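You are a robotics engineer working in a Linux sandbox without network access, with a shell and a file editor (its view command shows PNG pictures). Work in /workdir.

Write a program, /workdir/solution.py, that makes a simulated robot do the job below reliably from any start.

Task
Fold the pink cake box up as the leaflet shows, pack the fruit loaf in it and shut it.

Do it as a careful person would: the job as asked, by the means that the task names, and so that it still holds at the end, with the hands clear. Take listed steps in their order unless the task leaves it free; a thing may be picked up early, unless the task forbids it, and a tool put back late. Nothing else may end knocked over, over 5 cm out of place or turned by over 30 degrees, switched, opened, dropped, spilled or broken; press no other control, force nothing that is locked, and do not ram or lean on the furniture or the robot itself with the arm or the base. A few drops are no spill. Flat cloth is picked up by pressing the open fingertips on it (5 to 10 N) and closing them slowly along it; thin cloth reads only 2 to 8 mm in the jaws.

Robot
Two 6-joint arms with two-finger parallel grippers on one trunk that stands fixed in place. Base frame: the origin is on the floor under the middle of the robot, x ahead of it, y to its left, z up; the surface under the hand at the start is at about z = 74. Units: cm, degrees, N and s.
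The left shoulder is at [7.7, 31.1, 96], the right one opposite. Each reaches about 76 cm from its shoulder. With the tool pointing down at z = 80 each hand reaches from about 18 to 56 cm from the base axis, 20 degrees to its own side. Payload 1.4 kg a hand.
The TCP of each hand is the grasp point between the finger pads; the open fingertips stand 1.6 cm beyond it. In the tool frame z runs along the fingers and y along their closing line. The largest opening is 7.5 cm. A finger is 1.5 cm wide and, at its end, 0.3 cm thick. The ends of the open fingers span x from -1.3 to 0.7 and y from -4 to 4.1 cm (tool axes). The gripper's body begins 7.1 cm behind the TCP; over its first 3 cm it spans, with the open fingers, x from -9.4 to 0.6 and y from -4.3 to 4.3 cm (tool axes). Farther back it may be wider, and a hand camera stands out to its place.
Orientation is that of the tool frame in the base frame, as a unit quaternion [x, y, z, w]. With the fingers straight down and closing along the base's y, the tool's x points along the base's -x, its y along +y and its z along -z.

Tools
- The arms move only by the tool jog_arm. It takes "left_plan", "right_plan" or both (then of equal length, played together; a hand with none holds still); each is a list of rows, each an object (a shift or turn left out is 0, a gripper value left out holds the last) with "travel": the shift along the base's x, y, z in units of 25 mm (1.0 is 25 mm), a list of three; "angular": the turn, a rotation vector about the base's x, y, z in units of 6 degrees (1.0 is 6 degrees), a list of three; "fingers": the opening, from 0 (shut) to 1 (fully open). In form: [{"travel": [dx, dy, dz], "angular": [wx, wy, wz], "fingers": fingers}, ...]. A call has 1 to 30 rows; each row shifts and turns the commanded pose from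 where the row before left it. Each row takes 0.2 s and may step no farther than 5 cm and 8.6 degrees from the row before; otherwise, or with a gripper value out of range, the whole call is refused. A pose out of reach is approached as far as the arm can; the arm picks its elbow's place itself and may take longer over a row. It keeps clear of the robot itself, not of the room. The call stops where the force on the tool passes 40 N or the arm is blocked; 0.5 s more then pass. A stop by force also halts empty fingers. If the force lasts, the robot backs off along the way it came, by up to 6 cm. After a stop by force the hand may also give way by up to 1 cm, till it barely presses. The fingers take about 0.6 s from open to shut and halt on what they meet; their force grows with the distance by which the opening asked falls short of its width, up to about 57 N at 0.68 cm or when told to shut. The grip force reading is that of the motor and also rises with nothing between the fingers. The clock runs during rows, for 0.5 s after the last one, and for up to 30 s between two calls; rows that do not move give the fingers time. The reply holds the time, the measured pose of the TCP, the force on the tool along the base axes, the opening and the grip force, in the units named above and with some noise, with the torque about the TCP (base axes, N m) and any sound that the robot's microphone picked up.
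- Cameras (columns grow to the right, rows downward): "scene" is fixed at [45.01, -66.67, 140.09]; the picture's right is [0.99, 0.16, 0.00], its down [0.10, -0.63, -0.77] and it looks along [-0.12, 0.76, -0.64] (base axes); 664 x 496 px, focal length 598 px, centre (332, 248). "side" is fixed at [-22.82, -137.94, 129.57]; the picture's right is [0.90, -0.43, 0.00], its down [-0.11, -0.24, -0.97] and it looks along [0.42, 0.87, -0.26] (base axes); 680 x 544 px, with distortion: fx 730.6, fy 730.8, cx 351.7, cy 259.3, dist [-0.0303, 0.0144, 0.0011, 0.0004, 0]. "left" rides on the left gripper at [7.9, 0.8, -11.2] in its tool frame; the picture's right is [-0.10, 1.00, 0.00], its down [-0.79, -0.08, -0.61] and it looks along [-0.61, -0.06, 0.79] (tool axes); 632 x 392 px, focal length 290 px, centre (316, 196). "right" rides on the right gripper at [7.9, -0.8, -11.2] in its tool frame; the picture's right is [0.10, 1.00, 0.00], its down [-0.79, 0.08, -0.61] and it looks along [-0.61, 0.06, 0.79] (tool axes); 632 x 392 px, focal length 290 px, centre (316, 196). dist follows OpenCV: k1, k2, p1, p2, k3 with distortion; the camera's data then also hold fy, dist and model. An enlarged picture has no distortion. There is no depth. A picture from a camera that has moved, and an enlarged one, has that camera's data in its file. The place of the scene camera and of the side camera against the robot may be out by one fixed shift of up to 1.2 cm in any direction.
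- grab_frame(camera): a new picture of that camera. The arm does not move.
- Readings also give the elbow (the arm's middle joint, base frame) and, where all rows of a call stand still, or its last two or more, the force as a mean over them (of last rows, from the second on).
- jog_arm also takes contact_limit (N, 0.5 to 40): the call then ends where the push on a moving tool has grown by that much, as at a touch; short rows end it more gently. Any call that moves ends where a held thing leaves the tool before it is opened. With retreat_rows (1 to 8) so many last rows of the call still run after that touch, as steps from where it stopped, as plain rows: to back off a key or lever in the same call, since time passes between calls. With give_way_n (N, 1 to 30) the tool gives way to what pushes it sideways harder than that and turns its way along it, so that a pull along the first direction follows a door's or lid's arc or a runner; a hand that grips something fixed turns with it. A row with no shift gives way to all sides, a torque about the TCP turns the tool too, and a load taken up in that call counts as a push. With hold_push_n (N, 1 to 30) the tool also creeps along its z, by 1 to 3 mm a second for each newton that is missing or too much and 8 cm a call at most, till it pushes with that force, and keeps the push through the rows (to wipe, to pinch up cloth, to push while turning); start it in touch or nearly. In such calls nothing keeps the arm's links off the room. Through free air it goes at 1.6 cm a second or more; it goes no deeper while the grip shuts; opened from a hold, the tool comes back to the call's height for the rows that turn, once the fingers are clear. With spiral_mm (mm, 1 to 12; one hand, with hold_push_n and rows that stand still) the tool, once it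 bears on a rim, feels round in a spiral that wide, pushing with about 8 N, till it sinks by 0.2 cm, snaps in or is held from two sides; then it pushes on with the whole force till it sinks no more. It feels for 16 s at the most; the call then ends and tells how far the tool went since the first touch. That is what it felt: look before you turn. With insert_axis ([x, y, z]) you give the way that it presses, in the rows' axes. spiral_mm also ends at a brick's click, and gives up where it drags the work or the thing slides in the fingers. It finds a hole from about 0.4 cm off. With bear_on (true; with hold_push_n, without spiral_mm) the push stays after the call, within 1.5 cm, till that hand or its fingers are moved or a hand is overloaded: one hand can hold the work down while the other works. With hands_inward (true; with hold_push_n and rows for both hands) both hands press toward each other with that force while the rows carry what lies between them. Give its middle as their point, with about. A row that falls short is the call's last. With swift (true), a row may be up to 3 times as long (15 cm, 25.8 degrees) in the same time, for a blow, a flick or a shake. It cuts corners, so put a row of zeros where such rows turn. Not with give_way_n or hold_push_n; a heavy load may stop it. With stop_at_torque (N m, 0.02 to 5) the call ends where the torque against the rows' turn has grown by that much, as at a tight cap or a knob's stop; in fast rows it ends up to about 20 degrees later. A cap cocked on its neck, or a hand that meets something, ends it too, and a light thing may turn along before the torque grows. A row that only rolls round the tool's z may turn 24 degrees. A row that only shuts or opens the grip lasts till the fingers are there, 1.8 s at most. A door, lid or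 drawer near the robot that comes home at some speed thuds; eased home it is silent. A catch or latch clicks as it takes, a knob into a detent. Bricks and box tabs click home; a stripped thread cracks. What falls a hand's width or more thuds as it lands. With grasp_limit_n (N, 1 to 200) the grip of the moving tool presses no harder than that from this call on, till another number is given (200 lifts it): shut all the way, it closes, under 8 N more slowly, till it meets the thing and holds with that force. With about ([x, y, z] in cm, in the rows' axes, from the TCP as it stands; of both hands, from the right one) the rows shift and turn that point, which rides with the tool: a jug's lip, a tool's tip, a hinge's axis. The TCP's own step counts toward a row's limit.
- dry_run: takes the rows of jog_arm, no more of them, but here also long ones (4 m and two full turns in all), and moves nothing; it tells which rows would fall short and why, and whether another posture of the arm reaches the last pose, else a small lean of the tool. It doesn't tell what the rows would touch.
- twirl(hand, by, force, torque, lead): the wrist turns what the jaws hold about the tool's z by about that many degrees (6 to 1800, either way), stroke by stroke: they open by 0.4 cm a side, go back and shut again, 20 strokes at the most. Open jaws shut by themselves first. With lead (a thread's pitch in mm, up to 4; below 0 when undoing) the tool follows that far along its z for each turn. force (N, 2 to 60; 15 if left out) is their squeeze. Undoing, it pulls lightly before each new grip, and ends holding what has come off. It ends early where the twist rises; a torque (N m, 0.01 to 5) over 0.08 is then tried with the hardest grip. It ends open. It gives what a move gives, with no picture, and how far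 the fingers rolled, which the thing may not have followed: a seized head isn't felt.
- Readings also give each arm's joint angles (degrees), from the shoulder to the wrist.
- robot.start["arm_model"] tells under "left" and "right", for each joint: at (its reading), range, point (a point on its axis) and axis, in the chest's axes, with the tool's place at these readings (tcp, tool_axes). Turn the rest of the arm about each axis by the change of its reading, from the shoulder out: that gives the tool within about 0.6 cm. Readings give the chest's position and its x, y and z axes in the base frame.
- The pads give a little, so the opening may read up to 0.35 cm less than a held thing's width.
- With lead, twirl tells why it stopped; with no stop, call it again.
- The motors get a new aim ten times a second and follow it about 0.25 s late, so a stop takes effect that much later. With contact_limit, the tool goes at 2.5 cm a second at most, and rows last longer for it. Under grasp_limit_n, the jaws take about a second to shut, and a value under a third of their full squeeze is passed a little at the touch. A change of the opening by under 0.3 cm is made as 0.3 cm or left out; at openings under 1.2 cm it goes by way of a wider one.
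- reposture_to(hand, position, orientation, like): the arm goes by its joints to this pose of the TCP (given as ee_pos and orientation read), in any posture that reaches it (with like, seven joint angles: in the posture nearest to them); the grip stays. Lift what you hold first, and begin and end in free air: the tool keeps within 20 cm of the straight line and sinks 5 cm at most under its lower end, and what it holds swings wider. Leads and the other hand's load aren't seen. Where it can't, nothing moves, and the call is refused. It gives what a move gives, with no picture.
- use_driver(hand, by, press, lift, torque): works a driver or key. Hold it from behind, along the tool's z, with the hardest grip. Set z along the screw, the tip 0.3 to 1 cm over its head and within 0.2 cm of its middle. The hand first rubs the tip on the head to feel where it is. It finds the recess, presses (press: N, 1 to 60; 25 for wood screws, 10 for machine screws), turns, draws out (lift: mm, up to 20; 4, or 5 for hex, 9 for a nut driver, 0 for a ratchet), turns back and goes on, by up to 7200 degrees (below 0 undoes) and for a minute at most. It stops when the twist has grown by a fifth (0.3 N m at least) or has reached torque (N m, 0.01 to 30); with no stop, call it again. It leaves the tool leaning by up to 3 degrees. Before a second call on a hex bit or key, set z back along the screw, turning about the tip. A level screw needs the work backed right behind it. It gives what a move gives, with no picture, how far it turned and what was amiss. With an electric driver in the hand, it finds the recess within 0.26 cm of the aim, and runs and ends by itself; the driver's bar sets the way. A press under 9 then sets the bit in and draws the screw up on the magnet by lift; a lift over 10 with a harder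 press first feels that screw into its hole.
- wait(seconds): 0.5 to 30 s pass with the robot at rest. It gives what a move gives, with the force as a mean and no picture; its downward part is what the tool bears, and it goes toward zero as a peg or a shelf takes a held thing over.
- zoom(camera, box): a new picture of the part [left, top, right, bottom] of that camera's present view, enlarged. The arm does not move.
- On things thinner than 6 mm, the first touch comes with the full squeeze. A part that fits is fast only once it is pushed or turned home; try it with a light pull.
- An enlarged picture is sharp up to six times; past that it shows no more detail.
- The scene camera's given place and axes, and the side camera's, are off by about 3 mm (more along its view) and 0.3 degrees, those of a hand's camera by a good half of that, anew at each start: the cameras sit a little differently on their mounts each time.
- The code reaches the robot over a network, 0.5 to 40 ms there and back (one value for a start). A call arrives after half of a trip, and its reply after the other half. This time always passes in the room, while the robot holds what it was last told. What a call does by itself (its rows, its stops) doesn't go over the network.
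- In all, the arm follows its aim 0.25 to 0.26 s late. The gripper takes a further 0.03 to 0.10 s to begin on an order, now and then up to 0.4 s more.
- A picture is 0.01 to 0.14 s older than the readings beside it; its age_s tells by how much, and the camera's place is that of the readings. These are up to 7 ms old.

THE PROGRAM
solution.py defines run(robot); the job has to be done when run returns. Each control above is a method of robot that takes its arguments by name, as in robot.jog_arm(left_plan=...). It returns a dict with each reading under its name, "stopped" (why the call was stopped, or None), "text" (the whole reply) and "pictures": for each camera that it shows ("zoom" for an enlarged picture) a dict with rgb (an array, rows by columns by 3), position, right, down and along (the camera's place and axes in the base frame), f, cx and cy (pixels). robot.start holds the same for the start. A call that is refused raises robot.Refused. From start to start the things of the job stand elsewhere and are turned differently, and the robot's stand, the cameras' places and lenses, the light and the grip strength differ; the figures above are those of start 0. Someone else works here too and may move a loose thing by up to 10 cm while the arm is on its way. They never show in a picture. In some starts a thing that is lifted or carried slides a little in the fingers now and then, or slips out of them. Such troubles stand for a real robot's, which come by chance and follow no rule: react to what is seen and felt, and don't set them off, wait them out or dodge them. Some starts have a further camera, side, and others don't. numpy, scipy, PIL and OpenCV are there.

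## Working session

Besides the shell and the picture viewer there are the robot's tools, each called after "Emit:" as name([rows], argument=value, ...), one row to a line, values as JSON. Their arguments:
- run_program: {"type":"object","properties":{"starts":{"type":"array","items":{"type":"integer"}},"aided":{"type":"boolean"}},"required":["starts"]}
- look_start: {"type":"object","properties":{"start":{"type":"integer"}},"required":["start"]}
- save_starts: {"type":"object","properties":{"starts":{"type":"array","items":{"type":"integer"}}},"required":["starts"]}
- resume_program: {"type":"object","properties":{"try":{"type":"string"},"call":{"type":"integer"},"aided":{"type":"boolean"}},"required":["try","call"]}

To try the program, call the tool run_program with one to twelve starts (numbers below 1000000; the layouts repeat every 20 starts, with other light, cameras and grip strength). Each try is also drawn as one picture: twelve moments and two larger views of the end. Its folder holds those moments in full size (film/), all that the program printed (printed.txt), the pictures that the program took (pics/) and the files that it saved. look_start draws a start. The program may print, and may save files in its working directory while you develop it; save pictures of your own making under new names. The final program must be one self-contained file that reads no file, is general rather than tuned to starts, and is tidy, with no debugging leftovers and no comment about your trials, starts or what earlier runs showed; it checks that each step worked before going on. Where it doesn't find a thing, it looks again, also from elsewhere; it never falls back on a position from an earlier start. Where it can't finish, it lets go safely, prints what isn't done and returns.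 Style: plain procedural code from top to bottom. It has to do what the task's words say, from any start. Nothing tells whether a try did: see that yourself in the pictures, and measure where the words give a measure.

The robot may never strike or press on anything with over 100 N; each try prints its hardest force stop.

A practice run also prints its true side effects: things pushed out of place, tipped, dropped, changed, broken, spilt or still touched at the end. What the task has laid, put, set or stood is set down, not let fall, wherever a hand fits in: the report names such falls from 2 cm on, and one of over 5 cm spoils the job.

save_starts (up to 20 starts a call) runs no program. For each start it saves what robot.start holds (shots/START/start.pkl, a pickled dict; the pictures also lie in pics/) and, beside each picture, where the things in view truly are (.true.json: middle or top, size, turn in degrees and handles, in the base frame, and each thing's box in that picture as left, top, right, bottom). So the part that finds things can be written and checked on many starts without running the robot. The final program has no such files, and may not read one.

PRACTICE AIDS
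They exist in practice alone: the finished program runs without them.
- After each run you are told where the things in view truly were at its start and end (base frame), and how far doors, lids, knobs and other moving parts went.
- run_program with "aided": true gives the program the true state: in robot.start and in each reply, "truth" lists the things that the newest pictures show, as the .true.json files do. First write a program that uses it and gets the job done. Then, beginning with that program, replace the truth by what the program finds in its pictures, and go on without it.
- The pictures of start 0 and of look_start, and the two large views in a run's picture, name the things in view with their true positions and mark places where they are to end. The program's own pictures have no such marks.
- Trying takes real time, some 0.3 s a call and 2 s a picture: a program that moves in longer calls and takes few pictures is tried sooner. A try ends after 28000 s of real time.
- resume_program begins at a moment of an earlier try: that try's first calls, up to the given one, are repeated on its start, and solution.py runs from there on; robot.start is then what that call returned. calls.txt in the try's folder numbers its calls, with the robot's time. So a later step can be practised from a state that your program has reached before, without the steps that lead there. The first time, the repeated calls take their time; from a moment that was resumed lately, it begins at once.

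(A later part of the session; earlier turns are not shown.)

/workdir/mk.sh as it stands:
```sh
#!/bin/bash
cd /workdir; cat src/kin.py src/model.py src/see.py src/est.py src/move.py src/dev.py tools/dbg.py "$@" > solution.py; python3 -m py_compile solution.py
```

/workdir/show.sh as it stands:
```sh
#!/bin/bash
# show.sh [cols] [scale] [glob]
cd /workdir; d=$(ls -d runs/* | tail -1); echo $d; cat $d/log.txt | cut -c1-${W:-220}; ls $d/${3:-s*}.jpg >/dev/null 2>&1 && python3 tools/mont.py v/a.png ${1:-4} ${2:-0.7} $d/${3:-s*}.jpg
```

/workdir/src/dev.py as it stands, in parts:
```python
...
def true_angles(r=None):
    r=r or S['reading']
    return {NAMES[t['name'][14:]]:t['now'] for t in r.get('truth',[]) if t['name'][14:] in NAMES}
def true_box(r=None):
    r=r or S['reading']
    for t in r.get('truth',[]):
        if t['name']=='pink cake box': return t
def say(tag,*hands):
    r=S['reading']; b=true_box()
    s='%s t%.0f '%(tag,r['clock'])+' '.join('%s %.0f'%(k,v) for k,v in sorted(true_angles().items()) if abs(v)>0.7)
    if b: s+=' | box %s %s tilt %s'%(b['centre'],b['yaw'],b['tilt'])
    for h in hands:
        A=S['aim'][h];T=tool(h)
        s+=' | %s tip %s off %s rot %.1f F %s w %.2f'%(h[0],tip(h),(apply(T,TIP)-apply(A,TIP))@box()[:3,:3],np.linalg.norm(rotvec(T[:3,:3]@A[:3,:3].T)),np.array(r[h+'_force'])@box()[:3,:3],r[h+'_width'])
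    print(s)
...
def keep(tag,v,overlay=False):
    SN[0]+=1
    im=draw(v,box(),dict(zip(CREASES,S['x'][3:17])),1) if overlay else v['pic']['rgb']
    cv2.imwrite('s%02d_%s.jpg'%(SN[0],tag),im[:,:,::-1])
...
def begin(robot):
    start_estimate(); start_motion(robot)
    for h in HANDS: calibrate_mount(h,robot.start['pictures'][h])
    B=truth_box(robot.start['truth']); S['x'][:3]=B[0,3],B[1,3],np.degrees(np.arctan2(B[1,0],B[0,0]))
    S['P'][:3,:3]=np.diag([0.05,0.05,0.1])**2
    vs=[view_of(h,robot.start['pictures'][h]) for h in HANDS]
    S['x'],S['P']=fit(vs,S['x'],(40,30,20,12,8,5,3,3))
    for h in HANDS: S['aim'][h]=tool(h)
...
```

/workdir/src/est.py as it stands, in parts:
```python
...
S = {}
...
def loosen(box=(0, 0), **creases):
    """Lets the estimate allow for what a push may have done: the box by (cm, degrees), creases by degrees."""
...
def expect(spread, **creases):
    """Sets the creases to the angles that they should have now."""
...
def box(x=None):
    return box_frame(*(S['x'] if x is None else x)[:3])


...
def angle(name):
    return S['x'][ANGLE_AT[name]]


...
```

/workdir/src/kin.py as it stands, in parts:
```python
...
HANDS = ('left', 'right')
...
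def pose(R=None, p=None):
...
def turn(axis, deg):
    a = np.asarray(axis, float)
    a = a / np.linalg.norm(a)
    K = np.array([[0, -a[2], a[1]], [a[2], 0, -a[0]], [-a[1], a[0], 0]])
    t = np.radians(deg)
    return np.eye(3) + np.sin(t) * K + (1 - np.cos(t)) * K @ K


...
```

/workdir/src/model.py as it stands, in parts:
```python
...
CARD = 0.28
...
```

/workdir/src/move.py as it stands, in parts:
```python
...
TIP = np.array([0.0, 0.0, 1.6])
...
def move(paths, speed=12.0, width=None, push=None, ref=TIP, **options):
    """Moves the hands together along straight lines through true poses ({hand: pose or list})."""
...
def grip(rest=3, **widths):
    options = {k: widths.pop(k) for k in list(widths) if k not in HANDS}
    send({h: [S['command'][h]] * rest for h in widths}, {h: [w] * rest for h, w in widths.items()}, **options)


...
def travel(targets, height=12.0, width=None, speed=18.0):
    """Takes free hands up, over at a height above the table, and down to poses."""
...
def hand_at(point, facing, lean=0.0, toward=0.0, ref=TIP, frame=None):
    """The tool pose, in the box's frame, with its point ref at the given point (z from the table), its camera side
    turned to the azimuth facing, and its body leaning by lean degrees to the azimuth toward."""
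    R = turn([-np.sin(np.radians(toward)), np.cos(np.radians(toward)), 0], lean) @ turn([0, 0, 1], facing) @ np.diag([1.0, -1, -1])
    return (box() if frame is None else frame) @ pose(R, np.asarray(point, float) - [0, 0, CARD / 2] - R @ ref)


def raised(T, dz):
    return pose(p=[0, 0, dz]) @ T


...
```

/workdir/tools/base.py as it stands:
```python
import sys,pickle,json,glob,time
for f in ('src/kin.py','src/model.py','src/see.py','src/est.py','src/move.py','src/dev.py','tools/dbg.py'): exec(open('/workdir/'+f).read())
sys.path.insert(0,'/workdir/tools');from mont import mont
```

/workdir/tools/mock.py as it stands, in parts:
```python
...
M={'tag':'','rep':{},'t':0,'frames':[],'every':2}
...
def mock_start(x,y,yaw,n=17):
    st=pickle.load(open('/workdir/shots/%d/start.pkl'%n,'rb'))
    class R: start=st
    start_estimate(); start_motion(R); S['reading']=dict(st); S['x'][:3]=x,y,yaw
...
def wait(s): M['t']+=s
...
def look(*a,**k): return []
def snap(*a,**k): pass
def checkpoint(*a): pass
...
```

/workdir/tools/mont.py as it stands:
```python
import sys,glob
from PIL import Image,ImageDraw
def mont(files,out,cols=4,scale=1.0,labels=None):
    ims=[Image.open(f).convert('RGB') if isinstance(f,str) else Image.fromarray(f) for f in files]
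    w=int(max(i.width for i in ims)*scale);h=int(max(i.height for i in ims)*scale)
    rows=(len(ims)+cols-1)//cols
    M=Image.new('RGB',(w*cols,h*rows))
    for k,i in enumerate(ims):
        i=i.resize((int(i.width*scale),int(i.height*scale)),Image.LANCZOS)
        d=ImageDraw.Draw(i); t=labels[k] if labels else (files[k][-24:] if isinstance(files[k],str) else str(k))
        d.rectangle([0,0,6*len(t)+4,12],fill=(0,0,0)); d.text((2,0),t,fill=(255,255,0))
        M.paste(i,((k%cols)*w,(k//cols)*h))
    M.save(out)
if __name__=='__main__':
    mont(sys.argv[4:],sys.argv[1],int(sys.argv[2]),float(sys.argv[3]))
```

```bash
cd /workdir; ls v runs tools src; nproc; free -g | head -2; cat runs/021_start17/log.txt | cut -c1-200; ls runs/021_start17; cat shots/17/pics/*scene*.true.json 2>/dev/null | head -c 5000
```

```text
runs:
002_start6
003_start2
004_start0
005_start7
006_start17
007_start17
008_start17
009_start17
010_start17
011_start17
012_start17
013_start17
014_start17
015_start17
016_start17
017_start17
018_start17
019_start17
020_start17
021_start17
022_start17

src:
dev.py
est.py
exp1.py
exp2.py
kin.py
model.py
move.py
see.py

tools:
base.py
dbg.py
mock.py
mont.py
rect.py

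v:
a.png
b.png
mean_left.png
mean_right.png
rect_raw.png
2
               total        used        free      shared  buff/cache   available
Mem:               3           0           3           0           0           3
hold t12  | box [37.4, 1.9, 74.1] -100.0 tilt 0 | l tip [-3.48  0.04  0.03] off [-0.48  0.04 -0.22] rot 0.8 F [-0.54 -3.25 15.5 ] w 0.00
hover B [13.09 -2.03  1.91] lean 10.8 pitch 0.2 ang 0.0 [37.4, 1.9, 74.1] [ 0.02  1.06 -0.96  1.45  1.15  0.91] [0. 0. 0. 0. 0. 0.] [ 1.  1. -1.  1.  1.  1.]
down B [13.64 -2.62  0.03] lean 9.7 pitch 1.0 ang 0.0 [37.4, 1.9, 74.1] [-0.05  2.42  1.31 -3.11  1.36  0.66] [ 0.    0.88  0.42 -0.92  0.5  -0.15] [ 1.  1.  1. -1.  1.  1.]
in B [12.34 -2.47  0.08] lean 12.1 pitch 1.0 ang -0.0 [37.4, 1.9, 74.1] [  2.64   1.03  -4.34 -14.59  -9.34   3.85] [  2.4   -0.77  -2.46 -14.09 -10.6    3.14] [ 1.  1. -1. -1. -1.  1.]
6 B [12.28 -2.45  0.51] lean 11.9 pitch 1.2 ang 4.4 [37.4, 2.0, 74.1] [  2.64  -3.47  -4.23 -11.45  -9.71   3.98] [  2.41  -1.36  -2.75 -13.51 -11.     3.26] [ 1. -1. -1.  1. -1.  1.]
12 B [12.18 -2.47  1.05] lean 11.9 pitch 1.1 ang 10.3 [37.4, 2.0, 74.1] [  2.61  -3.31  -4.39 -11.49  -9.87   3.83] [  2.44  -1.3   -2.74 -13.74 -11.09   3.29] [ 1. -1. -1.  1. -1.  1.]
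18 B [12.05 -2.44  1.65] lean 11.6 pitch 0.9 ang 17.0 [37.4, 2.0, 74.1] [  2.5   -3.    -4.07 -12.06  -8.39   3.59] [  2.44  -1.03  -2.6  -14.04 -10.93   3.25] [ 1. -1. -1.  1.  1.  1.]
24 B [12.03 -2.44  1.79] lean 11.5 pitch 0.9 ang 18.7 [37.4, 2.0, 74.1] [  2.59  -2.99  -4.25 -11.53  -8.05   3.73] [  2.4   -0.64  -2.37 -14.21 -10.52   3.15] [ 1. -1. -1.  1.  1.  1.]
30 B [11.85 -2.46  2.35] lean 11.3 pitch 1.1 ang 25.1 [37.4, 2.0, 74.1] [  2.35  -2.72  -3.56 -10.74  -6.72   3.39] [  2.13  -0.29  -1.96 -12.9   -9.14   2.75] [ 1. -1. -1.  1.  1.  1.]
38 B [11.5  -2.46  3.11] lean 11.2 pitch 0.9 ang 34.5 [37.4, 2.0, 74.1] [ 2.02 -1.95 -3.34 -9.34 -5.4   2.92] [  1.83   0.09  -1.5  -11.49  -7.61   2.32] [ 1. -1. -1.  1.  1.  1.]
46 B [11.04 -2.46  3.74] lean 11.1 pitch 0.8 ang 43.4 [37.4, 2.0, 74.1] [ 1.71 -1.49 -3.02 -7.89 -4.09  2.37] [ 1.54  0.37 -1.11 -9.99 -6.17  1.9 ] [ 1. -1. -1.  1.  1.  1.]
off B [13.79 -1.57  4.54] lean 13.2 pitch -0.8 ang 17.4 [37.4, 2.0, 74.1] [-0.57 -1.73  0.88  1.23  1.07 -1.15] [0. 0. 0. 0. 0. 0.] [-1. -1.  1. -1. -1. -1.]
CHECKPOINT b call 23
under t30 sideR 17 | box [37.4, 2.0, 74.1] -100.0 tilt 0 | r tip [12.05 -2.42  0.37] off [ 0.55  0.08 -0.43] rot 1.4 F [ 5.8  -3.43  3.9 ] w 0.00
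a60 t32 sideR 51 | box [37.4, 2.0, 74.1] -100.0 tilt 0 | r tip [10.44 -2.33  2.95] off [ 0.79  0.17 -0.66] rot 2.1 F [ 2.38  0.32 -3.7 ] w 0.00
back t33 sideR 28 | box [37.4, 2.0, 74.1] -100.0 tilt 0
a90 t36 sideR 77 | box [37.4, 2.0, 74.1] -100.0 tilt 0 | r tip [ 8.47 -2.51  3.56] off [ 0.82 -0.01 -0.58] rot 2.1 F [ 5.13 -2.54  2.3 ] w 0.00
back t38 sideR 37 | box [37.4, 2.0, 74.1] -100.0 tilt 0
wait t58 sideR 37 | box [37.4, 2.0, 74.1] -101.0 tilt 0
a105 t61 sideR 96 | box [37.4, 2.0, 74.1] -101.0 tilt 0 | r tip [ 7.31 -2.39  3.57] off [ 0.7   0.11 -0.43] rot 1.5 F [ 6.48 -3.31  2.9 ] w 0.00
back t63 sideR 48 | box [37.4, 2.0, 74.1] -101.0 tilt 0
a120 t66 sideR 114 | box [37.4, 1.9, 74.1] -101.0 tilt 0 | r tip [ 6.29 -2.6   3.28] off [ 0.64 -0.1  -0.32] rot 1.5 F [ 4.35 -3.29  3.1 ] w 0.00
back t68 sideR 57 | box [37.4, 1.9, 74.1] -101.0 tilt 0
wait t88 sideR 57 | box [37.4, 1.9, 74.1] -101.0 tilt 0
a135 t91 sideR 130 | box [37.4, 1.9, 74.1] -101.0 tilt 0 | r tip [ 5.43 -2.62  2.84] off [ 0.61 -0.12 -0.13] rot 1.3 F [ 5.43 -3.09  2.7 ] w 0.00
back t94 sideR 66 | box [37.4, 1.9, 74.1] -101.0 tilt 0
a150 t97 bearR -6 fearR -6 sideR 138 | box [37.4, 1.9, 74.1] -101.0 tilt 0 | r tip [ 4.99 -2.63  2.53] off [ 0.81 -0.13  0.39] rot 1.4 F [ 8.33 -3.39  9.1 ] w 0.00
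back t100 sideR 73 | box [37.4, 1.9, 74.1] -101.0 tilt 0
wait t120 sideR 73 | box [37.4, 1.8, 74.1] -101.0 tilt 0
calls.txt
cp_b.pkl
film
film.png
log.txt
moves.pkl
pics
printed.txt
s01_up_right.jpg
s02_up_side.jpg
s03_a90_right.jpg
s04_a90_side.jpg
s05_a150_right.jpg
s06_a150_side.jpg
s07_end_right.jpg
s08_end_side.jpg
solution.py
{"time_s": 0.0, "things": [{"name": "pink cake box", "centre": [37.4, 1.9, 74.1], "size": [15.3, 10.3, 0.3], "yaw": -100.0, "tilt": 0, "foot_top_z": [74.0, 74.3], "box": [297, 280, 403, 372]}, {"name": "fruit loaf", "centre": [40.1, -21.6, 75.5], "size": [11.0, 5.1, 3.0], "yaw": -105.0, "tilt": 0, "foot_top_z": [74.0, 77.0], "box": [446, 348, 496, 405]}, {"name": "pink cake box inside", "top": [37.5, 1.9, 74.3], "size": [12.6, 6.6], "yaw": -100.0}, {"name": "pink cake box right side", "centre": [35.6, -8.2, 74.1], "moves": "turns", "axis": [-0.98, 0.18, 0.0], "pivot": [36.0, -5.6, 74.1], "now": -0.0, "shut_open": [90.0, 0.0], "box": [362, 334, 426, 392]}, {"name": "pink cake box right back ear", "centre": [43.2, -9.6, 74.1], "handles": [[45.5, -9.6, 74.1]], "moves": "turns", "axis": [-0.18, -0.98, 0.0], "pivot": [40.3, -9.1, 74.1], "now": 0.0, "shut_open": [90.0, 0.0], "box": [404, 314, 443, 353]}, {"name": "pink cake box right front ear", "centre": [27.9, -6.8, 74.1], "handles": [[25.8, -6.0, 74.1]], "moves": "turns", "axis": [0.18, 0.98, 0.0], "pivot": [30.8, -7.4, 74.1], "now": -0.0, "shut_open": [90.0, 0.0], "box": [337, 372, 385, 413]}, {"name": "pink cake box right lid wing", "centre": [50.9, -9.6, 74.1], "handles": [[51.9, -11.7, 74.1]], "moves": "turns", "axis": [-0.98, 0.18, 0.0], "pivot": [51.0, -7.8, 74.1], "now": 0.0, "shut_open": [90.0, 0.0], "box": [424, 284, 466, 314]}, {"name": "cake box leaflet", "centre": [65.9, 44.6, 87.3],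 "size": [42.0, 19.3, 26.5], "yaw": -92.0, "tilt": 0, "foot_top_z": [74.0, 100.5], "box": [166, 0, 365, 205]}, {"name": "pink cake box back wall", "centre": [45.1, 0.5, 74.1], "moves": "turns", "axis": [-0.18, -0.98, 0.0], "pivot": [42.5, 1.0, 74.1], "now": -0.0, "shut_open": [90.0, 0.0], "box": [340, 264, 423, 333]}, {"name": "pink cake box front wall", "centre": [29.7, 3.3, 74.1], "moves": "turns", "axis": [0.18, 0.98, 0.0], "pivot": [32.3, 2.8, 74.1], "now": -0.0, "shut_open": [90.0, 0.0], "box": [273, 314, 361, 394]}, {"name": "pink cake box lid", "centre": [52.3, -0.7, 74.1], "moves": "turns", "axis": [-0.18, -0.98, 0.0], "pivot": [47.7, 0.1, 74.1], "now": -0.0, "shut_open": [90.0, 0.0], "box": [361, 238, 455, 312]}, {"name": "pink cake box wall top", "centre": [26.7, 3.8, 74.1], "moves": "turns", "axis": [0.18, 0.98, 0.0], "pivot": [27.1, 3.8, 74.1], "now": -0.0, "shut_open": [90.0, 0.0], "box": [273, 334, 336, 395]}, {"name": "pink cake box inner wall", "centre": [23.8, 4.4, 74.1], "handles": [[22.0, 4.7, 74.1]], "moves": "turns", "axis": [0.18, 0.98, 0.0], "pivot": [26.4, 3.9, 74.1], "now": -0.0, "shut_open": [90.0, 0.0], "box": [250, 336, 333, 416]}, {"name": "pink cake box lid flap", "centre": [59.0, -1.9, 74.1], "handles": [[60.5, -2.2, 74.1]], "moves": "turns", "axis": [-0.18, -0.98, 0.0], "pivot": [56.8, -1.6, 74.1], "now": -0.0, "shut_open": [90.0, 0.0], "box": [397, 230, 462, 280]}, {"name": "pink cake box left front ear", "centre": [31.6, 13.4, 74.1], "handles": [[29.1, 12.8, 74.1]], "moves": "turns", "axis": [0.18, 0.98, 0.0], "pivot": [34.5, 13.0, 74.1], "now": -0.0, "shut_open": [90.0, 0.0], "box": [257, 296, 297, 333]}, {"name": "pink cake box left side", "centre": [39.2, 12.1, 74.1], "moves": "turns", "axis": [0.98, -0.18, 0.0], "pivot": [38.7, 9.5,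 74.1], "now": -0.0, "shut_open": [90.0, 0.0], "box": [278, 264, 338, 313]}]}
```

View /workdir/start0/pics/000_scene.png

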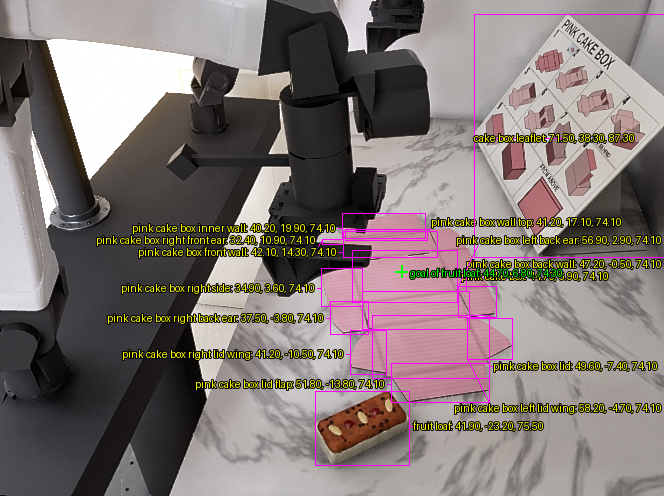

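```bash
cd /workdir; sed -n '/^def main/,$p' runs/007_start17/solution.py; cat runs/007_start17/log.txt | cut -c1-200 | head -20; echo ------; cat src/exp1.py; head -30 runs/021_start17/calls.txt | cut -c1-150; ls runs/021_start17/pics | head
```

```text
def main(robot):
    begin(robot)
    move({'left':hand_at([-9,-3,14],-100),'right':hand_at([12,-3,14],-80)},free=True)
    look('left','right','scene',reaches=(25,15,8,5,3,3))
    move({'left':hand_at([-3,0,5],-90,15,180),'right':hand_at([14.5,0,6],-90,12,0)},free=True,width={'left':0,'right':0})
    look('left','right')
    move({'left':hand_at([-3,0,1],-90,15,180),'right':hand_at([14.5,0,2],-90,12,0)},speed=5,free=True)
    move({'left':hand_at([-3,0,-1.2],-90,15,180)},speed=2)
    checkpoint('a')
    for (facing,lean,y,w) in ((-90,12,0,0),(-90,0,0,0),(-90,30,0,0),(-90,30,0,2.5)):
        ref=TIP+[0,-(w/2),0]
        ref=min([TIP+[0,s*w/2,0] for s in (1,-1)],key=lambda p:apply(hand_at([0,0,0],facing,lean,0),p)[2]) 
        P=lambda x,z: hand_at([x,y,z],facing,lean,0,ref)
        print('---',facing,lean,w)
        move({'right':P(14.5,5)},free=True,width={'right':w})
        move({'right':P(14.5,1.0)},speed=4,free=True)
        z=1.0
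        for i in range(6):
            h=tip('right',ref)[2]
            if h<0.13: break
            z-=max(0.1,min(0.5,h-0.1)); move({'right':P(14.5,z)},speed=2)
        say('down %.2f'%z,'right')
        for x in (13.3,12.3,11.3):
            move({'right':P(x,z)},speed=2); say('Rx%.1f'%x,'right')
        snap('in','right')
        for dz in (0.2,0.4,0.8,1.3):
            move({'right':P(11.3,z+dz)},speed=1); say('Ra%.1f'%dz,'right')
        snap('up','right')
        move({'right':P(15,z+2)},speed=4); say('back','right')
CHECKPOINT a call 9
--- -90 12 0
down 0.14 t15  | box [37.4, 1.9, 74.1] -100.0 tilt 0 | r tip [14.68 -0.18  0.07] off [ 0.18 -0.18 -0.07] rot 0.5 F [-1.13  0.61  1.7 ] w 0.00
Rx13.3 t16  | box [37.4, 1.9, 74.1] -100.0 tilt 0 | r tip [13.35  0.08  0.13] off [ 0.05  0.08 -0.01] rot 0.4 F [ 2.54 -3.41  1.1 ] w 0.00
Rx12.3 t18  | box [37.4, 1.9, 74.1] -100.0 tilt 0 | r tip [13.02 -0.21  0.01] off [ 0.72 -0.21 -0.13] rot 1.2 F [ 5.87 -2.71  1.9 ] w 0.00
Rx11.3 t19  | box [37.4, 1.9, 74.1] -100.0 tilt 0 | r tip [12.96 -0.24  0.01] off [ 1.66 -0.24 -0.13] rot 3.0 F [ 6.75 -3.67  2.9 ] w 0.00
Ra0.2 t20  | box [37.4, 1.9, 74.1] -100.0 tilt 0 | r tip [12.93 -0.19  0.03] off [ 1.63 -0.19 -0.32] rot 3.2 F [ 4.44  0.18 -2.8 ] w 0.00
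Ra0.4 t21  | box [37.4, 1.9, 74.1] -100.0 tilt 0 | r tip [12.94 -0.19  0.04] off [ 1.64 -0.19 -0.51] rot 3.3 F [ 3.7  -0.25 -2.7 ] w 0.00
Ra0.8 t22 sideR 2 | box [37.4, 1.9, 74.1] -100.0 tilt 0 | r tip [12.93 -0.18  0.26] off [ 1.63 -0.18 -0.69] rot 3.3 F [ 3.76  0.57 -3.8 ] w 0.00
Ra1.3 t23 sideR 1 | box [37.4, 1.9, 74.1] -100.0 tilt 0 | r tip [11.85 -0.12  1.32] off [ 0.55 -0.12 -0.13] rot 1.7 F [ 1.31  0.03 -2.2 ] w 0.00
back t25 sideR 1 | box [37.4, 1.9, 74.1] -100.0 tilt 0 | r tip [15.02 -0.03  1.93] off [ 0.02 -0.03 -0.21] rot 0.4 F [-3.09  4.22 -1.7 ] w 0.00
--- -90 0 0
down 0.13 t30 sideR 1 | box [37.4, 1.9, 74.1] -100.0 tilt 0 | r tip [14.35 -0.25  0.09] off [-0.15 -0.25 -0.04] rot 0.8 F [-0.55  0.21  1.3 ] w 0.00
Rx13.3 t31  | box [37.4, 1.9, 74.1] -100.0 tilt 0 | r tip [13.24 -0.11  0.09] off [-0.06 -0.11 -0.04] rot 0.7 F [ 3.64 -3.31  0.6 ] w 0.00
Rx12.3 t33  | box [37.4, 1.9, 74.1] -100.0 tilt 0 | r tip [13.13 -0.07  0.08] off [ 0.83 -0.07 -0.05] rot 1.4 F [ 6.76 -3.16  1.3 ] w 0.00
Rx11.3 t34  | box [37.4, 1.9, 74.1] -100.0 tilt 0 | r tip [13.13 -0.06  0.03] off [ 1.83 -0.06 -0.1 ] rot 3.2 F [ 8.1  -2.11  1.7 ] w 0.00
Ra0.2 t35  | box [37.4, 1.9, 74.1] -100.0 tilt 0 | r tip [13.09 -0.    0.1 ] off [ 1.79 -0.   -0.23] rot 3.4 F [ 4.02 -0.3  -2.7 ] w 0.00
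Ra0.4 t36  | box [37.4, 1.9, 74.1] -100.0 tilt 0 | r tip [13.1  -0.01  0.11] off [ 1.8  -0.01 -0.42] rot 3.4 F [ 3.87  1.1  -2.  ] w 0.00
Ra0.8 t37 sideR 3 | box [37.4, 1.9, 74.1] -100.0 tilt 0 | r tip [13.1  -0.02  0.38] off [ 1.8  -0.02 -0.55] rot 3.4 F [ 3.63  1.87 -3.4 ] w 0.00
Ra1.3 t38 sideR 8 | box [37.4, 1.9, 74.1] -100.0 tilt 0 | r tip [13.07 -0.04  0.76] off [ 1.77 -0.04 -0.67] rot 3.5 F [ 3.36  1.11 -4.3 ] w 0.00
------
import pickle
def run(robot):
    rng=np.random.default_rng(0)
    log=[]
    cmd={h:read_pose(robot.start,h) for h in HANDS}
    def go(h,T,speed=2.0,extra=0,**k):
        d=T[:3,3]-cmd[h][:3,3]; w=rotvec(T[:3,:3]@cmd[h][:3,:3].T)
        n=int(max(1,np.ceil(np.linalg.norm(d)/speed),np.ceil(np.linalg.norm(w)/6)))
        r=robot.jog_arm(**{h+'_plan':[{'travel':list(d/n/2.5),'angular':list(w/n/6)}]*n+[{}]*extra})
        cmd[h]=T.copy()
        log.append((h,T.copy(),{k:v for k,v in r.items() if k not in('truth','text')}))
        return r
    D=np.diag([-1.,1,-1])
    go('left',pose(D,[30,40,95]))
    go('right',pose(D,[35,-10,88]))
    for i in range(3): go('right',cmd['right'])
    for ax in range(3):
        for s in [1]*10+[-1]*14:
            T=cmd['right'].copy(); T[ax,3]+=0.25*s; go('right',T)
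    for i in range(30):
        T=pose(turn([0,0,1],rng.uniform(-40,70))@turn(np.r_[rng.normal(size=2),0],rng.uniform(0,25))@D,[rng.uniform(28,42),rng.uniform(-15,15),rng.uniform(84,92)])
        go('right',T); go('right',T)
        log[-1][2]['pic']=robot.grab_frame(camera='right')['pictures']['right']
    pickle.dump((robot.start,log),open('exp1.pkl','wb'))
1 4.3 s jog_arm
2 4.3 s grab_frame
3 4.3 s grab_frame
4 4.4 s zoom
5 6.3 s jog_arm
6 6.3 s grab_frame
7 6.4 s grab_frame
8 8.2 s jog_arm
9 10.1 s jog_arm
10 12.0 s jog_arm
11 13.1 s jog_arm
12 14.8 s jog_arm
13 16.4 s jog_arm
14 17.5 s jog_arm
15 18.6 s jog_arm
16 19.7 s jog_arm
17 20.8 s jog_arm
18 21.9 s jog_arm
19 23.2 s jog_arm
20 24.6 s jog_arm
21 24.6 s grab_frame
22 24.7 s zoom
23 26.2 s jog_arm
24 28.6 s jog_arm
25 30.0 s jog_arm
26 31.7 s jog_arm
27 33.4 s jog_arm
28 35.5 s jog_arm
29 35.6 s grab_frame
30 35.6 s zoom
026_right.json
026_right.png
027_zoom.json
027_zoom.png
036_right.json
036_right.png
037_zoom.json
037_zoom.png
053_right.json
053_right.png
```

```bash
cd /workdir; sed -n '/^def main/,$p' runs/021_start17/solution.py; sed -n '/^def move/,/^def settle/p' runs/021_start17/solution.py | grep -n push; ls runs/021_start17/pics | wc -l
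```

```text
def main(robot):
    restore(robot,'/workdir/runs/007_start17/cp_a.pkl')
    S['push']={h:np.zeros(3) for h in HANDS}; S['strain']={h:np.zeros(6) for h in HANDS}
    move({'left':hand_at([-3,0,0.25],-90,15,180)},push={'left':[0,0,-22]}); say('hold','left')
    h='right'; w=6.0; al=10; Y=-2
    ref=TIP+[0,-w/2,0]
    P=lambda x,z,lean=al: hand_at([x,Y,z],-90,lean,0,ref)
    def rep(t):
        T=np.linalg.inv(box())@tool(h)
        print(t,'B',tip(h,ref),'lean %.1f pitch %.1f'%(np.degrees(np.arcsin(-T[0,2])),np.degrees(np.arcsin(-T[1,2]))),'ang',true_angles().get('sideR'),true_box()['centre'],S['command'][h]-joints(h),S['strain'][h],S['way'][h])
    move({h:P(13.6,2)},free=True,width={h:w}); rep('hover')
    move({h:[P(13.6,0),P(13.6,0)]},speed=3,push={h:[[0,0,0],[0,0,-4]]},ref=ref); rep('down')
    F=14
    move({h:P(12.95,0),'left':S['aim']['left']},speed=1,push={h:[-F,0,-3],'left':[F/2,0,-22]},ref=ref); rep('in')
    for th,f in ((6,1),(12,1),(18,1),(24,1),(30,0.9),(38,0.8),(46,0.7)):
        c,s=np.cos(np.radians(th)),np.sin(np.radians(th))
        move({h:P(7.65+5.3*c+0.1*s,0.14+5.3*s-0.1*c)},speed=1.5,push={h:f*F*np.array([-c,0,-s])+min(1,th/14)*3*np.array([-s,0,c])},ref=ref); rep(th)
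    snap('up','right','side')
    move({h:P(15,4.5)},speed=6,ref=ref); rep('off')
    checkpoint('b')
    if true_angles()['sideR']<10: return
    Q=lambda x,z,lean=40,y=-2.5: hand_at([x,y,z],-90,lean,0)
    move({h:[P(19,5),Q(14.5,3),Q(14.5,0.8)]},width={h:0},free=True)
    move({h:Q(11.5,0.8)},speed=5); say('under',h)
    for a in (60,90,105,120,135,150):
        arc=[Q(7.65+4*np.cos(np.radians(b)),0.14+4*np.sin(np.radians(b))) for b in np.linspace(20,a,a//15+1)]
        move({'right':arc},speed=6); say('a%d'%a,'right')
        if a in (90,150): snap('a%d'%a,'right','side')
        move({'right':arc[::-1]},speed=10); say('back')
        if a in (90,120,150):
            S['reading']=robot.wait(seconds=20); say('wait')
    snap('end','right','side')
1:def move(paths, speed=12.0, width=None, push=None, ref=TIP, **options):
6:    forces = {h: np.vstack([S['push'][h], np.broadcast_to((push or {}).get(h, np.zeros(3)), (len(p) - 1, 3)) @ box()[:3, :3].T])
23:        S['aim'][h], S['push'][h] = p[-1], forces[h][-1]
16
```

```bash
cd /workdir; python3 tools/mont.py v/a.png 4 0.6 runs/021_start17/s0*.jpg
```

```text
(no output)
```

View /workdir/v/a.png

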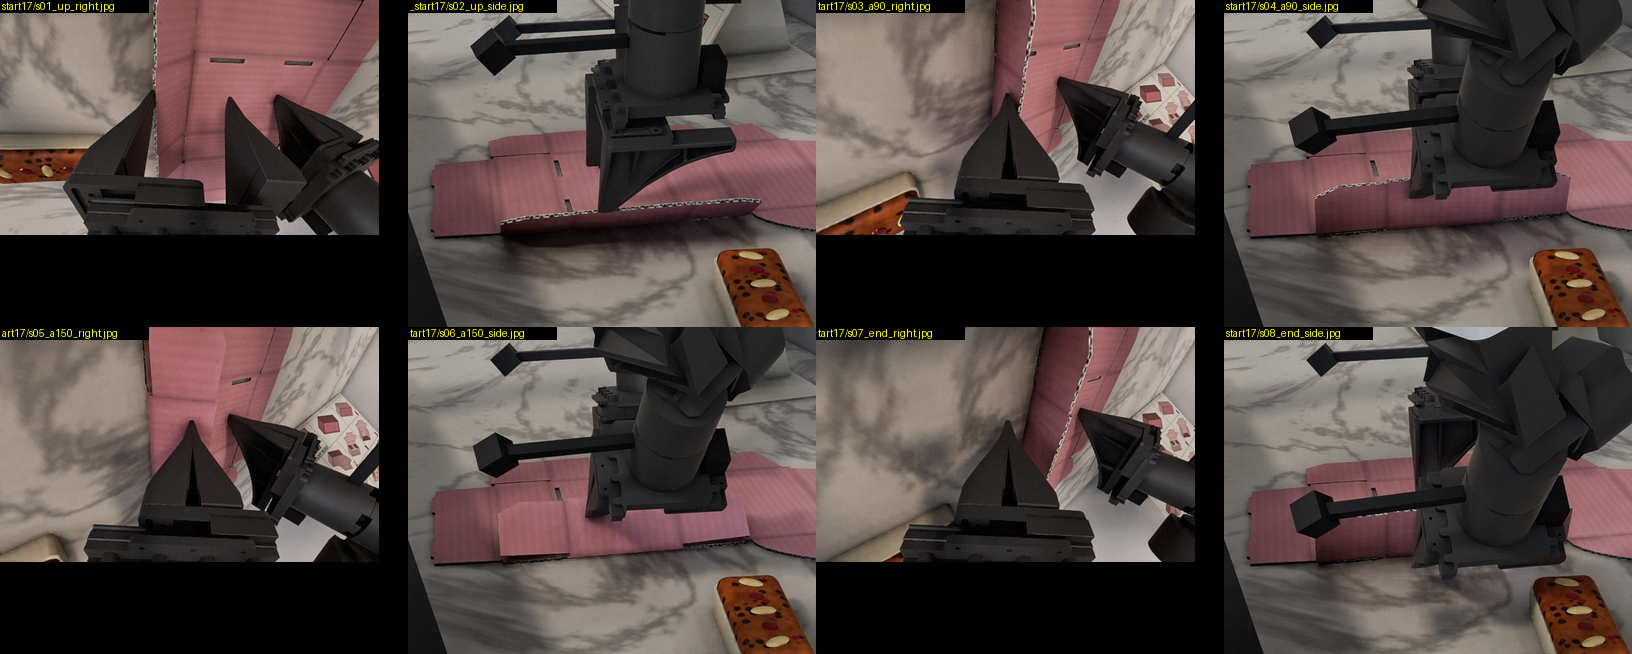

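```bash
cd /workdir; cat > src/task.py <<'EOF'


# ---------------------------------------------------------------- folding

DOWN = np.array([0.0, 0.0, -1.0])


def other(hand):
    return HANDS[hand == 'left']


def sided(s, point, facing, lean=0.0, toward=0.0, **options):
    """hand_at for the box's right side (s = 1), or its mirror image for the left (s = -1)."""
    if s < 0:
        point, facing, toward = np.array(point, float) * [-1, 1, 1], 180 - facing, 180 - toward
    return hand_at(point, facing, lean, toward, **options)


def pad(T, width, outward):
    """The inner face of that fingertip which lies in the given direction."""
    return TIP + [0, np.sign(T[:3, 1] @ outward) * width / 2, 0]


def cos(deg):
    return np.cos(np.radians(deg))


def sin(deg):
    return np.sin(np.radians(deg))


def press(hand, T, force=22.0):
    """Holds the card down with the shut fingertips."""
    move({hand: raised(T, 0.6)}, 6, free=True)
    move({hand: [T, T]}, 3, push={hand: [0 * DOWN, force * DOWN]})


def let_go(hand, dz=3.0):
    T = S['aim'][hand]
    move({hand: [T, raised(T, dz)]}, 8)
    loosen((0.3, 1))


def lift_edge(hand, E, length, facing, width=6.0, force=14.0, lean=10.0, upto=46):
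    """Breaks a flat panel's crease: a pad bears on its cut edge and carries it up, while the other hand holds the card down.
    The frame E lies on the crease, its x along the panel. The hand starts over the table beyond the edge."""
    out, holder = E[:3, 0], other(hand)
    ref = pad(hand_at([0, 0, 0], facing, frame=E), width, out)
    held = S['push'][holder]

    def at(x, z):
        return hand_at([x, 0, z], facing, lean, 0, ref, E)
    move({hand: [at(length + 0.65, 0)] * 2}, 3, push={hand: [0 * DOWN, 4 * DOWN]}, ref=ref)
    say('down', hand)
    move({hand: at(length, 0), holder: S['aim'][holder]}, 1, push={hand: 3 * DOWN - force * out, holder: held + force / 2 * out}, ref=ref)
    say('in', hand)
    path, forces = [], []
    for a in np.linspace(0, upto, 9)[1:]:
        along, normal = cos(a) * out - sin(a) * DOWN, -sin(a) * out - cos(a) * DOWN
        path.append(at(length * cos(a) + 0.1 * sin(a), CARD / 2 + length * sin(a) - 0.1 * cos(a)))
        forces.append(-force * np.interp(a, [24, 46], [1, 0.7]) * along + 3 * min(1, a / 14) * normal)
    move({hand: path}, 1.5, push={hand: forces}, ref=ref)
    say('up', hand)
    move({hand: at(length + 2, length * sin(upto) + 0.7), holder: S['aim'][holder]}, 6, push={holder: held}, ref=ref)
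    say('off', hand)


def edge_start(E, length, facing, width=6.0, lean=10.0, z=2.0):
    return hand_at([length + 0.65, 0, z], facing, lean, 0, pad(hand_at([0, 0, 0], facing, frame=E), width, E[:3, 0]), E)


def crease_frame(x, y, azimuth):
    return box() @ pose(turn([0, 0, 1], azimuth), [x, y, 0])


def fold_side(s):
    name, hand = ('sideR', 'right') if s > 0 else ('sideL', 'left')
    holder = other(hand)
    spot = lambda z: sided(s, [-3, 0, z], -90, 15, 180)
    crease = lambda: crease_frame(7.65 * s, -2, 90 - 90 * s)
    travel({holder: spot(7), hand: edge_start(crease(), 5.3, -90 * s, z=7)}, 8, width={holder: 0, hand: 6})
    look('left', 'right'); sync('hover')
    move({holder: spot(2), hand: edge_start(crease(), 5.3, -90 * s)}, 8, free=True)
    press(holder, spot(0.25))
    lift_edge(hand, crease(), 5.3, -90 * s)
    at = lambda x, z: sided(s, [x, -2.5, z], -90, 40, 0)
    move({hand: [raised(S['aim'][hand], 1) , at(15, 4), at(14.5, 0.8)]}, width={hand: [6, 0, 0]}, free=True)
    move({hand: at(11.5, 0.8)}, 5)
    arc = [at(7.65 + 4 * cos(a), CARD / 2 + 4 * sin(a)) for a in np.linspace(20, 158, 11)]
    move({hand: arc}, 7)
    expect(6, **{name: 140}); say('over', hand)
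    wait(20)
    move({hand: arc[:4:-1] + [at(10.5, 6.5)]}, 8)
    expect(8, **{name: 84})
    let_go(holder, 6)
    say(name)


def fold_ear(s, t):
    """Takes an ear by its top and turns it in, past square, as it springs back."""
    name, hand = ('f' if t < 0 else 'b') + ('earR' if s > 0 else 'earL'), 'right' if s > 0 else 'left'
    holder = other(hand)

    def at(a, z=3.4):
        return sided(s, [7.65 - 2.6 * sin(a), t * (4.82 + 2.6 * cos(a)), z], -t * (90 - a))
    first, last = (30, 150) if t < 0 else (0, 142)
    spot = lambda z: sided(s, [-5.0, 8.0, z] if t < 0 else [-5.0, 0, z], -90, 20, 180)
    travel({holder: spot(7), hand: at(first, 7.5)}, 8, width={holder: 0, hand: 7.5})
    say('above', hand)
    look('left', 'right'); sync('ear')
    move({holder: spot(2), hand: at(first, 7)}, 8, free=True)
    press(holder, spot(0.25))
    move({hand: at(first)}, 6, free=True)
    say('round', hand)
    move({hand: at(first)}, width={hand: 0})
    grip(4, **{hand: 0})
    expect(4, **{name: first, 'side' + name[-1]: 90}); say('gripped', hand)
    move({hand: [at(a) for a in np.linspace(first, last, 11)[1:]]}, 5)
    expect(4, **{name: last}); say('turned', hand)
    snap('turned', 'side')
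    wait(20)
    move({hand: [at(a) for a in np.linspace(last, 90, 6)[1:]]}, 6)
    grip(**{hand: 2})
    expect(6, **{name: 88})
    move({hand: at(90, 8)}, 8)
    let_go(holder, 6)
    say(name)
EOF
cat > src/exp2.py <<'EOF'
def main(robot):
    if not MOCK: begin(robot)
    travel({'left':hand_at([-9,-3,14],-100),'right':hand_at([12,-3,14],-80)})
    look('left','right','scene',reaches=(25,15,8,5,3,3)); sync('first')
    for s in (1,-1): fold_side(s)
    checkpoint('sides')
    for s in (1,-1): fold_ear(s,-1)
    checkpoint('ears')
    snap('end','side','scene')
EOF
cat >> src/dev.py <<'EOF'
MOCK=False
def sync(tag,force=True):
    b=true_box(); t=true_angles()
    s='  est %s: box %s'%(tag,S['x'][:3]-[b['centre'][0],b['centre'][1],b['yaw']] if b else None)
    sd=np.sqrt(np.diag(S['P']))
    s+=' '+' '.join('%s %.0f/%.0f'%(k,angle(k),v) for k,v in sorted(t.items()) if abs(angle(k)-v)>2.5)
    print(s)
    if force: expect(2,**{k:v for k,v in t.items() if abs(angle(k)-v)>4})
EOF
cat > tools/m.py <<'EOF'
exec(open('/workdir/tools/base.py').read())
import os
exec(open('/workdir/src/task.py').read()); exec(open('/workdir/tools/mock.py').read()); exec(open('/workdir/src/exp2.py').read())
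M['draw']=os.environ.get('D','').split(',')
mock_start(*[float(a) for a in sys.argv[1:4]] or (37,0,-90))
main(None)
EOF
time python3 tools/m.py
```

```text
down         t14  | lf+1/base -0.1
in           t16  | lf+1/base -0.1, rf-1/sideR -0.0
up           t20  | lf+1/base -0.1
off          t21  | lf+1/base -0.1
over         t28  | lf+1/base -0.1, rf+1/sideR -0.3
sideR        t53  | 
down         t63  | rf-1/base -0.1
in           t64  | lf+1/sideL -0.0, rf-1/base -0.1
up           t68  | rf-1/base -0.1
off          t70  | rf-1/base -0.1
over         t76  | lf+1/sideL -0.3, rf-1/base -0.1
sideL        t101  | 
above        t108  | 
round        t114  | lf+1/back -0.1, lu+1/bearL -0.9, rf+1/fearR 0.3
gripped      t114  | lf+1/back -0.1, lu+1/bearL -0.9, rf-1/fearR -0.1
turned       t119  | lf+1/back -0.1, lu+1/bearL -0.9, rf-1/sideR 0.1, rf-1/fearR -0.1
fearR        t146  | 
above        t152 hands -1.6 rail/cyl; arms -2.6 lwrist/wrist; | 
round        t158  | lf-1/fearL 0.3, rf-1/back -0.1, ru-1/bearR -1.0
gripped      t159  | lf+1/fearL -0.1, rf-1/back -0.1, ru-1/bearR -1.0
turned       t163  | lf+1/sideL 0.1, lf+1/fearL -0.1, rf-1/back -0.1, ru-1/bearR -1.0
fearL        t190  | 
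real	0m2.285s
user	0m2.275s
sys	0m0.109s
```

```bash
cd /workdir; python3 - <<'EOF'
s=open('src/task.py').read()
s=s.replace("def fold_side(s):","""def survey(tag, y=-4.0):
    travel({'right': sided(1, [12, y, 14], -85), 'left': sided(-1, [12, y, 14], -85)})
    views = look('left', 'right', reaches=(25, 15, 8, 5, 3, 3))
    sync(tag)
    for v in views: keep(tag, v, True)


def fold_side(s):""")
s=s.replace("[-5.0, 8.0, z] if t < 0 else [-5.0, 0, z], -90, 20, 180)","[-3.5, 8.0, z] if t < 0 else [-3.5, -1, z], -90, 15, 180)")
s=s.replace("""    let_go(holder, 6)
    say(name)
""","""    let_go(holder, 6)
    say(name)
    survey(name)
""")
open('src/task.py','w').write(s)
EOF
echo "def keep(*a,**k): pass" >> tools/mock.py
sed -i "s/^    travel({'left':hand_at(\[-9.*$/    survey('first')/; /look('left','right','scene'/d" src/exp2.py; cat src/exp2.py; D=turned python3 tools/m.py 37.4 1.9 -100 | grep -A1 -E "^(above|round|turned|fear|Trace|Fail)"
```

```text
def main(robot):
    if not MOCK: begin(robot)
    survey('first')
    for s in (1,-1): fold_side(s)
    checkpoint('sides')
    for s in (1,-1): fold_ear(s,-1)
    checkpoint('ears')
    snap('end','side','scene')
above        t113  | 
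round        t119  | lf+1/back -0.1, rf+1/fearR 0.3
gripped      t120  | lf+1/back -0.1, rf-1/fearR -0.1
turned       t125 hands 1.1 cam/rail; | lf+1/back -0.1, rf-1/sideR 0.1, rf-1/fearR -0.1
fearR        t151 hands 1.1 cam/rail; arms 2.2 lfore/wrist; | 
above        t161 limit 3.9 lj6; hands 1.4 cam/plug; arms 1.5 rwrist/hand; | 
round        t167 limit 3.9 lj6; | lf-1/fearL 0.3, rf-1/back -0.1
gripped      t168 limit 3.9 lj6; | lf+1/fearL -0.1, rf-1/back -0.1
turned       t173 hands 1.1 rail/cam; | lf+1/sideL 0.1, lf-1/fearL -0.1, rf-1/back -0.1
fearL        t199 hands 1.1 rail/cam; | 
```

```bash
cd /workdir; sed -i 's/\[-3.5, 8.0, z\] if t < 0 else \[-3.5, -1, z\], -90, 15, 180)/[-4.2, 8.0, z] if t < 0 else [-3.5, -1, z], -108, 15, 180)/; s/first, last = (30, 150)/first, last = (34, 150)/' src/task.py;  D=turned python3 tools/m.py 37.4 1.9 -100 | grep -A1 -E "^(above|round|turned|fear|Trace|Fail)"; ./mk.sh src/task.py src/exp2.py
```

```text
above        t113  | 
round        t119  | lf+1/back -0.1, lu+1/bearL 0.2, rf+1/fearR 0.0
gripped      t120  | lf+1/back -0.1, lu+1/bearL 0.2, rf-1/fearR -0.1
turned       t125 hands 2.0 rail/u+1; | lf+1/back -0.1, lu+1/bearL 0.2, rf-1/sideR 0.1, rf-1/fearR -0.1
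fearR        t151 hands 1.9 rail/u+1; arms 1.8 lfore/wrist; | 
above        t162  | 
round        t167  | lf-1/fearL 0.0, rf-1/back -0.1, ru-1/bearR -0.1
gripped      t168  | lf+1/fearL -0.1, rf-1/back -0.1, ru-1/bearR -0.1
turned       t173 hands 2.0 u-1/rail; | lf+1/sideL 0.1, lf-1/fearL -0.1, rf-1/back -0.1, ru-1/bearR -0.1
fearL        t200 hands 1.9 u-1/rail; | 
```

Emit:
run_program(starts=[17], aided=true)

```text
start 17: the program ran to its end; ended at 71 s after 37 calls; force stops 0; side effects: cake box is still touched; cake box left side is still touched; picture: runs/023_start17/film.png
truly, at the start (base frame, cm): pink cake box middle [37.4, 1.9, 74.1], turned -100.0 degrees; fruit loaf middle [40.1, -21.6, 75.5], turned -105.0 degrees; pink cake box inside top [37.5, 1.9, 74.3], turned -100.0 degrees; pink cake box right side middle [35.6, -8.2, 74.1], turned to -0.0 degrees (shut 90.0, open 0.0); pink cake box right back ear middle [43.2, -9.6, 74.1], turned to 0.0 degrees (shut 90.0, open 0.0); pink cake box right front ear middle [27.9, -6.8, 74.1], turned to -0.0 degrees (shut 90.0, open 0.0); pink cake box right lid wing middle [50.9, -9.6, 74.1], turned to 0.0 degrees (shut 90.0, open 0.0); cake box leaflet middle [65.9, 44.6, 87.3], turned -92.0 degrees; pink cake box back wall middle [45.1, 0.5, 74.1], turned to -0.0 degrees (shut 90.0, open 0.0); pink cake box front wall middle [29.7, 3.3, 74.1], turned to -0.0 degrees (shut 90.0, open 0.0); pink cake box lid middle [52.3, -0.7, 74.1], turned to -0.0 degrees (shut 90.0, open 0.0); pink cake box wall top middle [26.7, 3.8, 74.1], turned to -0.0 degrees (shut 90.0, open 0.0); pink cake box inner wall middle [23.8, 4.4, 74.1], turned to -0.0 degrees (shut 90.0, open 0.0); pink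 cake box lid flap middle [59.0, -1.9, 74.1], turned to -0.0 degrees (shut 90.0, open 0.0); pink cake box left front ear middle [31.6, 13.4, 74.1], turned to -0.0 degrees (shut 90.0, open 0.0); pink cake box left side middle [39.2, 12.1, 74.1], turned to -0.0 degrees (shut 90.0, open 0.0)
truly, at the end (base frame, cm): pink cake box middle [37.4, 2.0, 74.1], turned -100.0 degrees; fruit loaf middle [40.1, -21.6, 75.5], turned -105.0 degrees; pink cake box inside top [37.6, 2.0, 74.3], turned -100.0 degrees; pink cake box left side middle [39.2, 12.2, 74.1], turned to -0.0 degrees (shut 90.0, open 0.0); pink cake box right side middle [36.0, -5.6, 76.8], turned to 86.7 degrees (shut 90.0, open 0.0); pink cake box left front ear middle [31.6, 13.5, 74.2], turned to 0.0 degrees (shut 90.0, open 0.0); pink cake box back wall middle [45.1, 0.7, 74.1], turned to 0.0 degrees (shut 90.0, open 0.0); pink cake box front wall middle [29.7, 3.4, 74.2], turned to 0.0 degrees (shut 90.0, open 0.0); pink cake box right back ear middle [43.5, -7.6, 76.8], turned to -11.6 degrees (shut 90.0, open 0.0); pink cake box right front ear middle [28.4, -4.9, 76.8], turned to -11.6 degrees (shut 90.0, open 0.0); pink cake box left back ear middle [46.8, 10.8, 74.2], turned to 0.0 degrees (shut 90.0, open 0.0); pink cake box wall top middle [26.7, 3.9, 74.2], turned to -0.0 degrees (shut 90.0, open 0.0); pink cake box inner wall middle [23.8, 4.4, 74.2], turned to -0.0 degrees (shut 90.0, open 0.0); pink cake box lid middle [52.3, -0.6, 74.2], turned to -0.0 degrees (shut 90.0, open 0.0); pink cake box right lid wing middle [51.0, -9.5, 74.1], turned to 0.0 degrees (shut 90.0, open 0.0); pink cake box left lid wing middle [54.1, 8.2, 74.2], turned to 0.0 degrees (shut 90.0, open 0.0)
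truly, parts that move: pink cake box right side turns from 90 (shut) to 0 (open) degrees: -0 at the start, -0 to 145.6 on the way, 86.7 at the end; pink cake box right back ear turns from 90 (shut) to 0 (open) degrees: 0 at the start, -26 to 0 on the way, -11.6 at the end; pink cake box right front ear turns from 90 (shut) to 0 (open) degrees: -0 at the start, -26.1 to -0 on the way, -11.6 at the end; pink cake box right lid wing turns from 90 (shut) to 0 (open) degrees: 0 at the start, 0 to 0 on the way, 0 at the end; pink cake box back wall turns from 90 (shut) to 0 (open) degrees: -0 at the start, -0 to -0 on the way, 0 at the end; pink cake box front wall turns from 90 (shut) to 0 (open) degrees: -0 at the start, -0 to -0 on the way, 0 at the end; pink cake box lid turns from 90 (shut) to 0 (open) degrees: -0 at the start, -0 to -0 on the way, -0 at the end; pink cake box wall top turns from 90 (shut) to 0 (open) degrees: -0 at the start, -0 to -0 on the way, -0 at the end
```

```bash
cd /workdir; W=200 ./show.sh 2 1
```

```text
runs/023_start17
  est first: box [-0.01  0.04 -0.13] 
  est hover: box [-0.01  0.04 -0.14] 
down t15  | box [37.4, 1.9, 74.1] -100.0 tilt 0 | r tip [11.07 -2.28  0.52] off [ 0.42 -0.28  0.  ] rot 1.1 F [-0.04  0.81 10.2 ] w 5.98
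in t16  | box [37.4, 1.9, 74.1] -100.0 tilt 0 | r tip [ 9.35 -2.11  0.69] off [-0.65 -0.11  0.17] rot 1.8 F [18.37 -6.16  6.1 ] w 6.11
up t20 sideR 49 | box [37.4, 1.9, 74.1] -100.0 tilt 0 | r tip [ 7.75 -2.15  4.72] off [-0.7  -0.15  0.32] rot 1.4 F [ 9.44 -2.78  2.  ] w 6.06
off t22 sideR 20 | box [37.4, 1.9, 74.1] -100.0 tilt 0 | r tip [10.79 -1.39  5.27] off [-1.21  0.61  0.24] rot 3.0 F [-2.35  1.21 -2.5 ] w 6.00
over t29 bearR -11 fearR -11 sideR 141 | box [37.4, 2.0, 74.1] -100.0 tilt 0 | r tip [ 4.69 -2.53  2.52] off [ 0.75 -0.03  0.88] rot 1.4 F [10.58 -3.49 10.2 ] w 0.00
sideR t55 bearR -12 fearR -12 sideR 87 | box [37.4, 2.0, 74.2] -100.0 tilt 0
  est sideR: box [0.03 0.22 0.11] bearR -0/-12 fearR -0/-12
  est hover: box [0.03 0.21 0.16] 
down t68 bearR -12 fearR -12 sideR 87 | box [37.4, 2.0, 74.1] -100.0 tilt 0 | l tip [-10.89  -2.04   0.42] off [-0.24 -0.04 -0.1 ] rot 0.5 F [0.77 2.57 9.  ] w 6.00
in t70 bearR -12 fearR -12 sideR 87 | box [37.4, 2.0, 74.1] -100.0 tilt 0 | l tip [-9.29 -2.15  0.7 ] off [ 0.7  -0.15  0.18] rot 2.3 F [-15.46  -6.23   4.6 ] w 6.11
                 ~~~~~~~~~^^^
  File "solution.py", line 840, in fold_side
    lift_edge(hand, crease(), 5.3, -90 * s)
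    ~~~~~~~~~^^^^^^^^^^^^^^^^^^^^^^^^^^^^^^
  File "solution.py", line 810, in lift_edge
    move({hand: path}, 1.5, push={hand: forces}, ref=ref)
    ~~~~^^^^^^^^^^^^^^^^^^^^^^^^^^^^^^^^^^^^^^^^^^^^^^^^^
  File "solution.py", line 584, in move
    follow(goals, widths, strains, **options)
    ~~~~~~^^^^^^^^^^^^^^^^^^^^^^^^^^^^^^^^^^^
  File "solution.py", line 553, in follow
    send(commands, widths, **options)
    ~~~~^^^^^^^^^^^^^^^^^^^^^^^^^^^^^
  File "solution.py", line 709, in send
    _send(commands,widths,**o)
    ~~~~~^^^^^^^^^^^^^^^^^^^^^
  File "solution.py", line 532, in send
    raise Failed(trouble)
<run_path>.Failed: left hand out of reach, approached as far as the arm can: row 1 (row 1: the arm would meet the other arm; short by 1.5 cm and 1.0 degrees)
```

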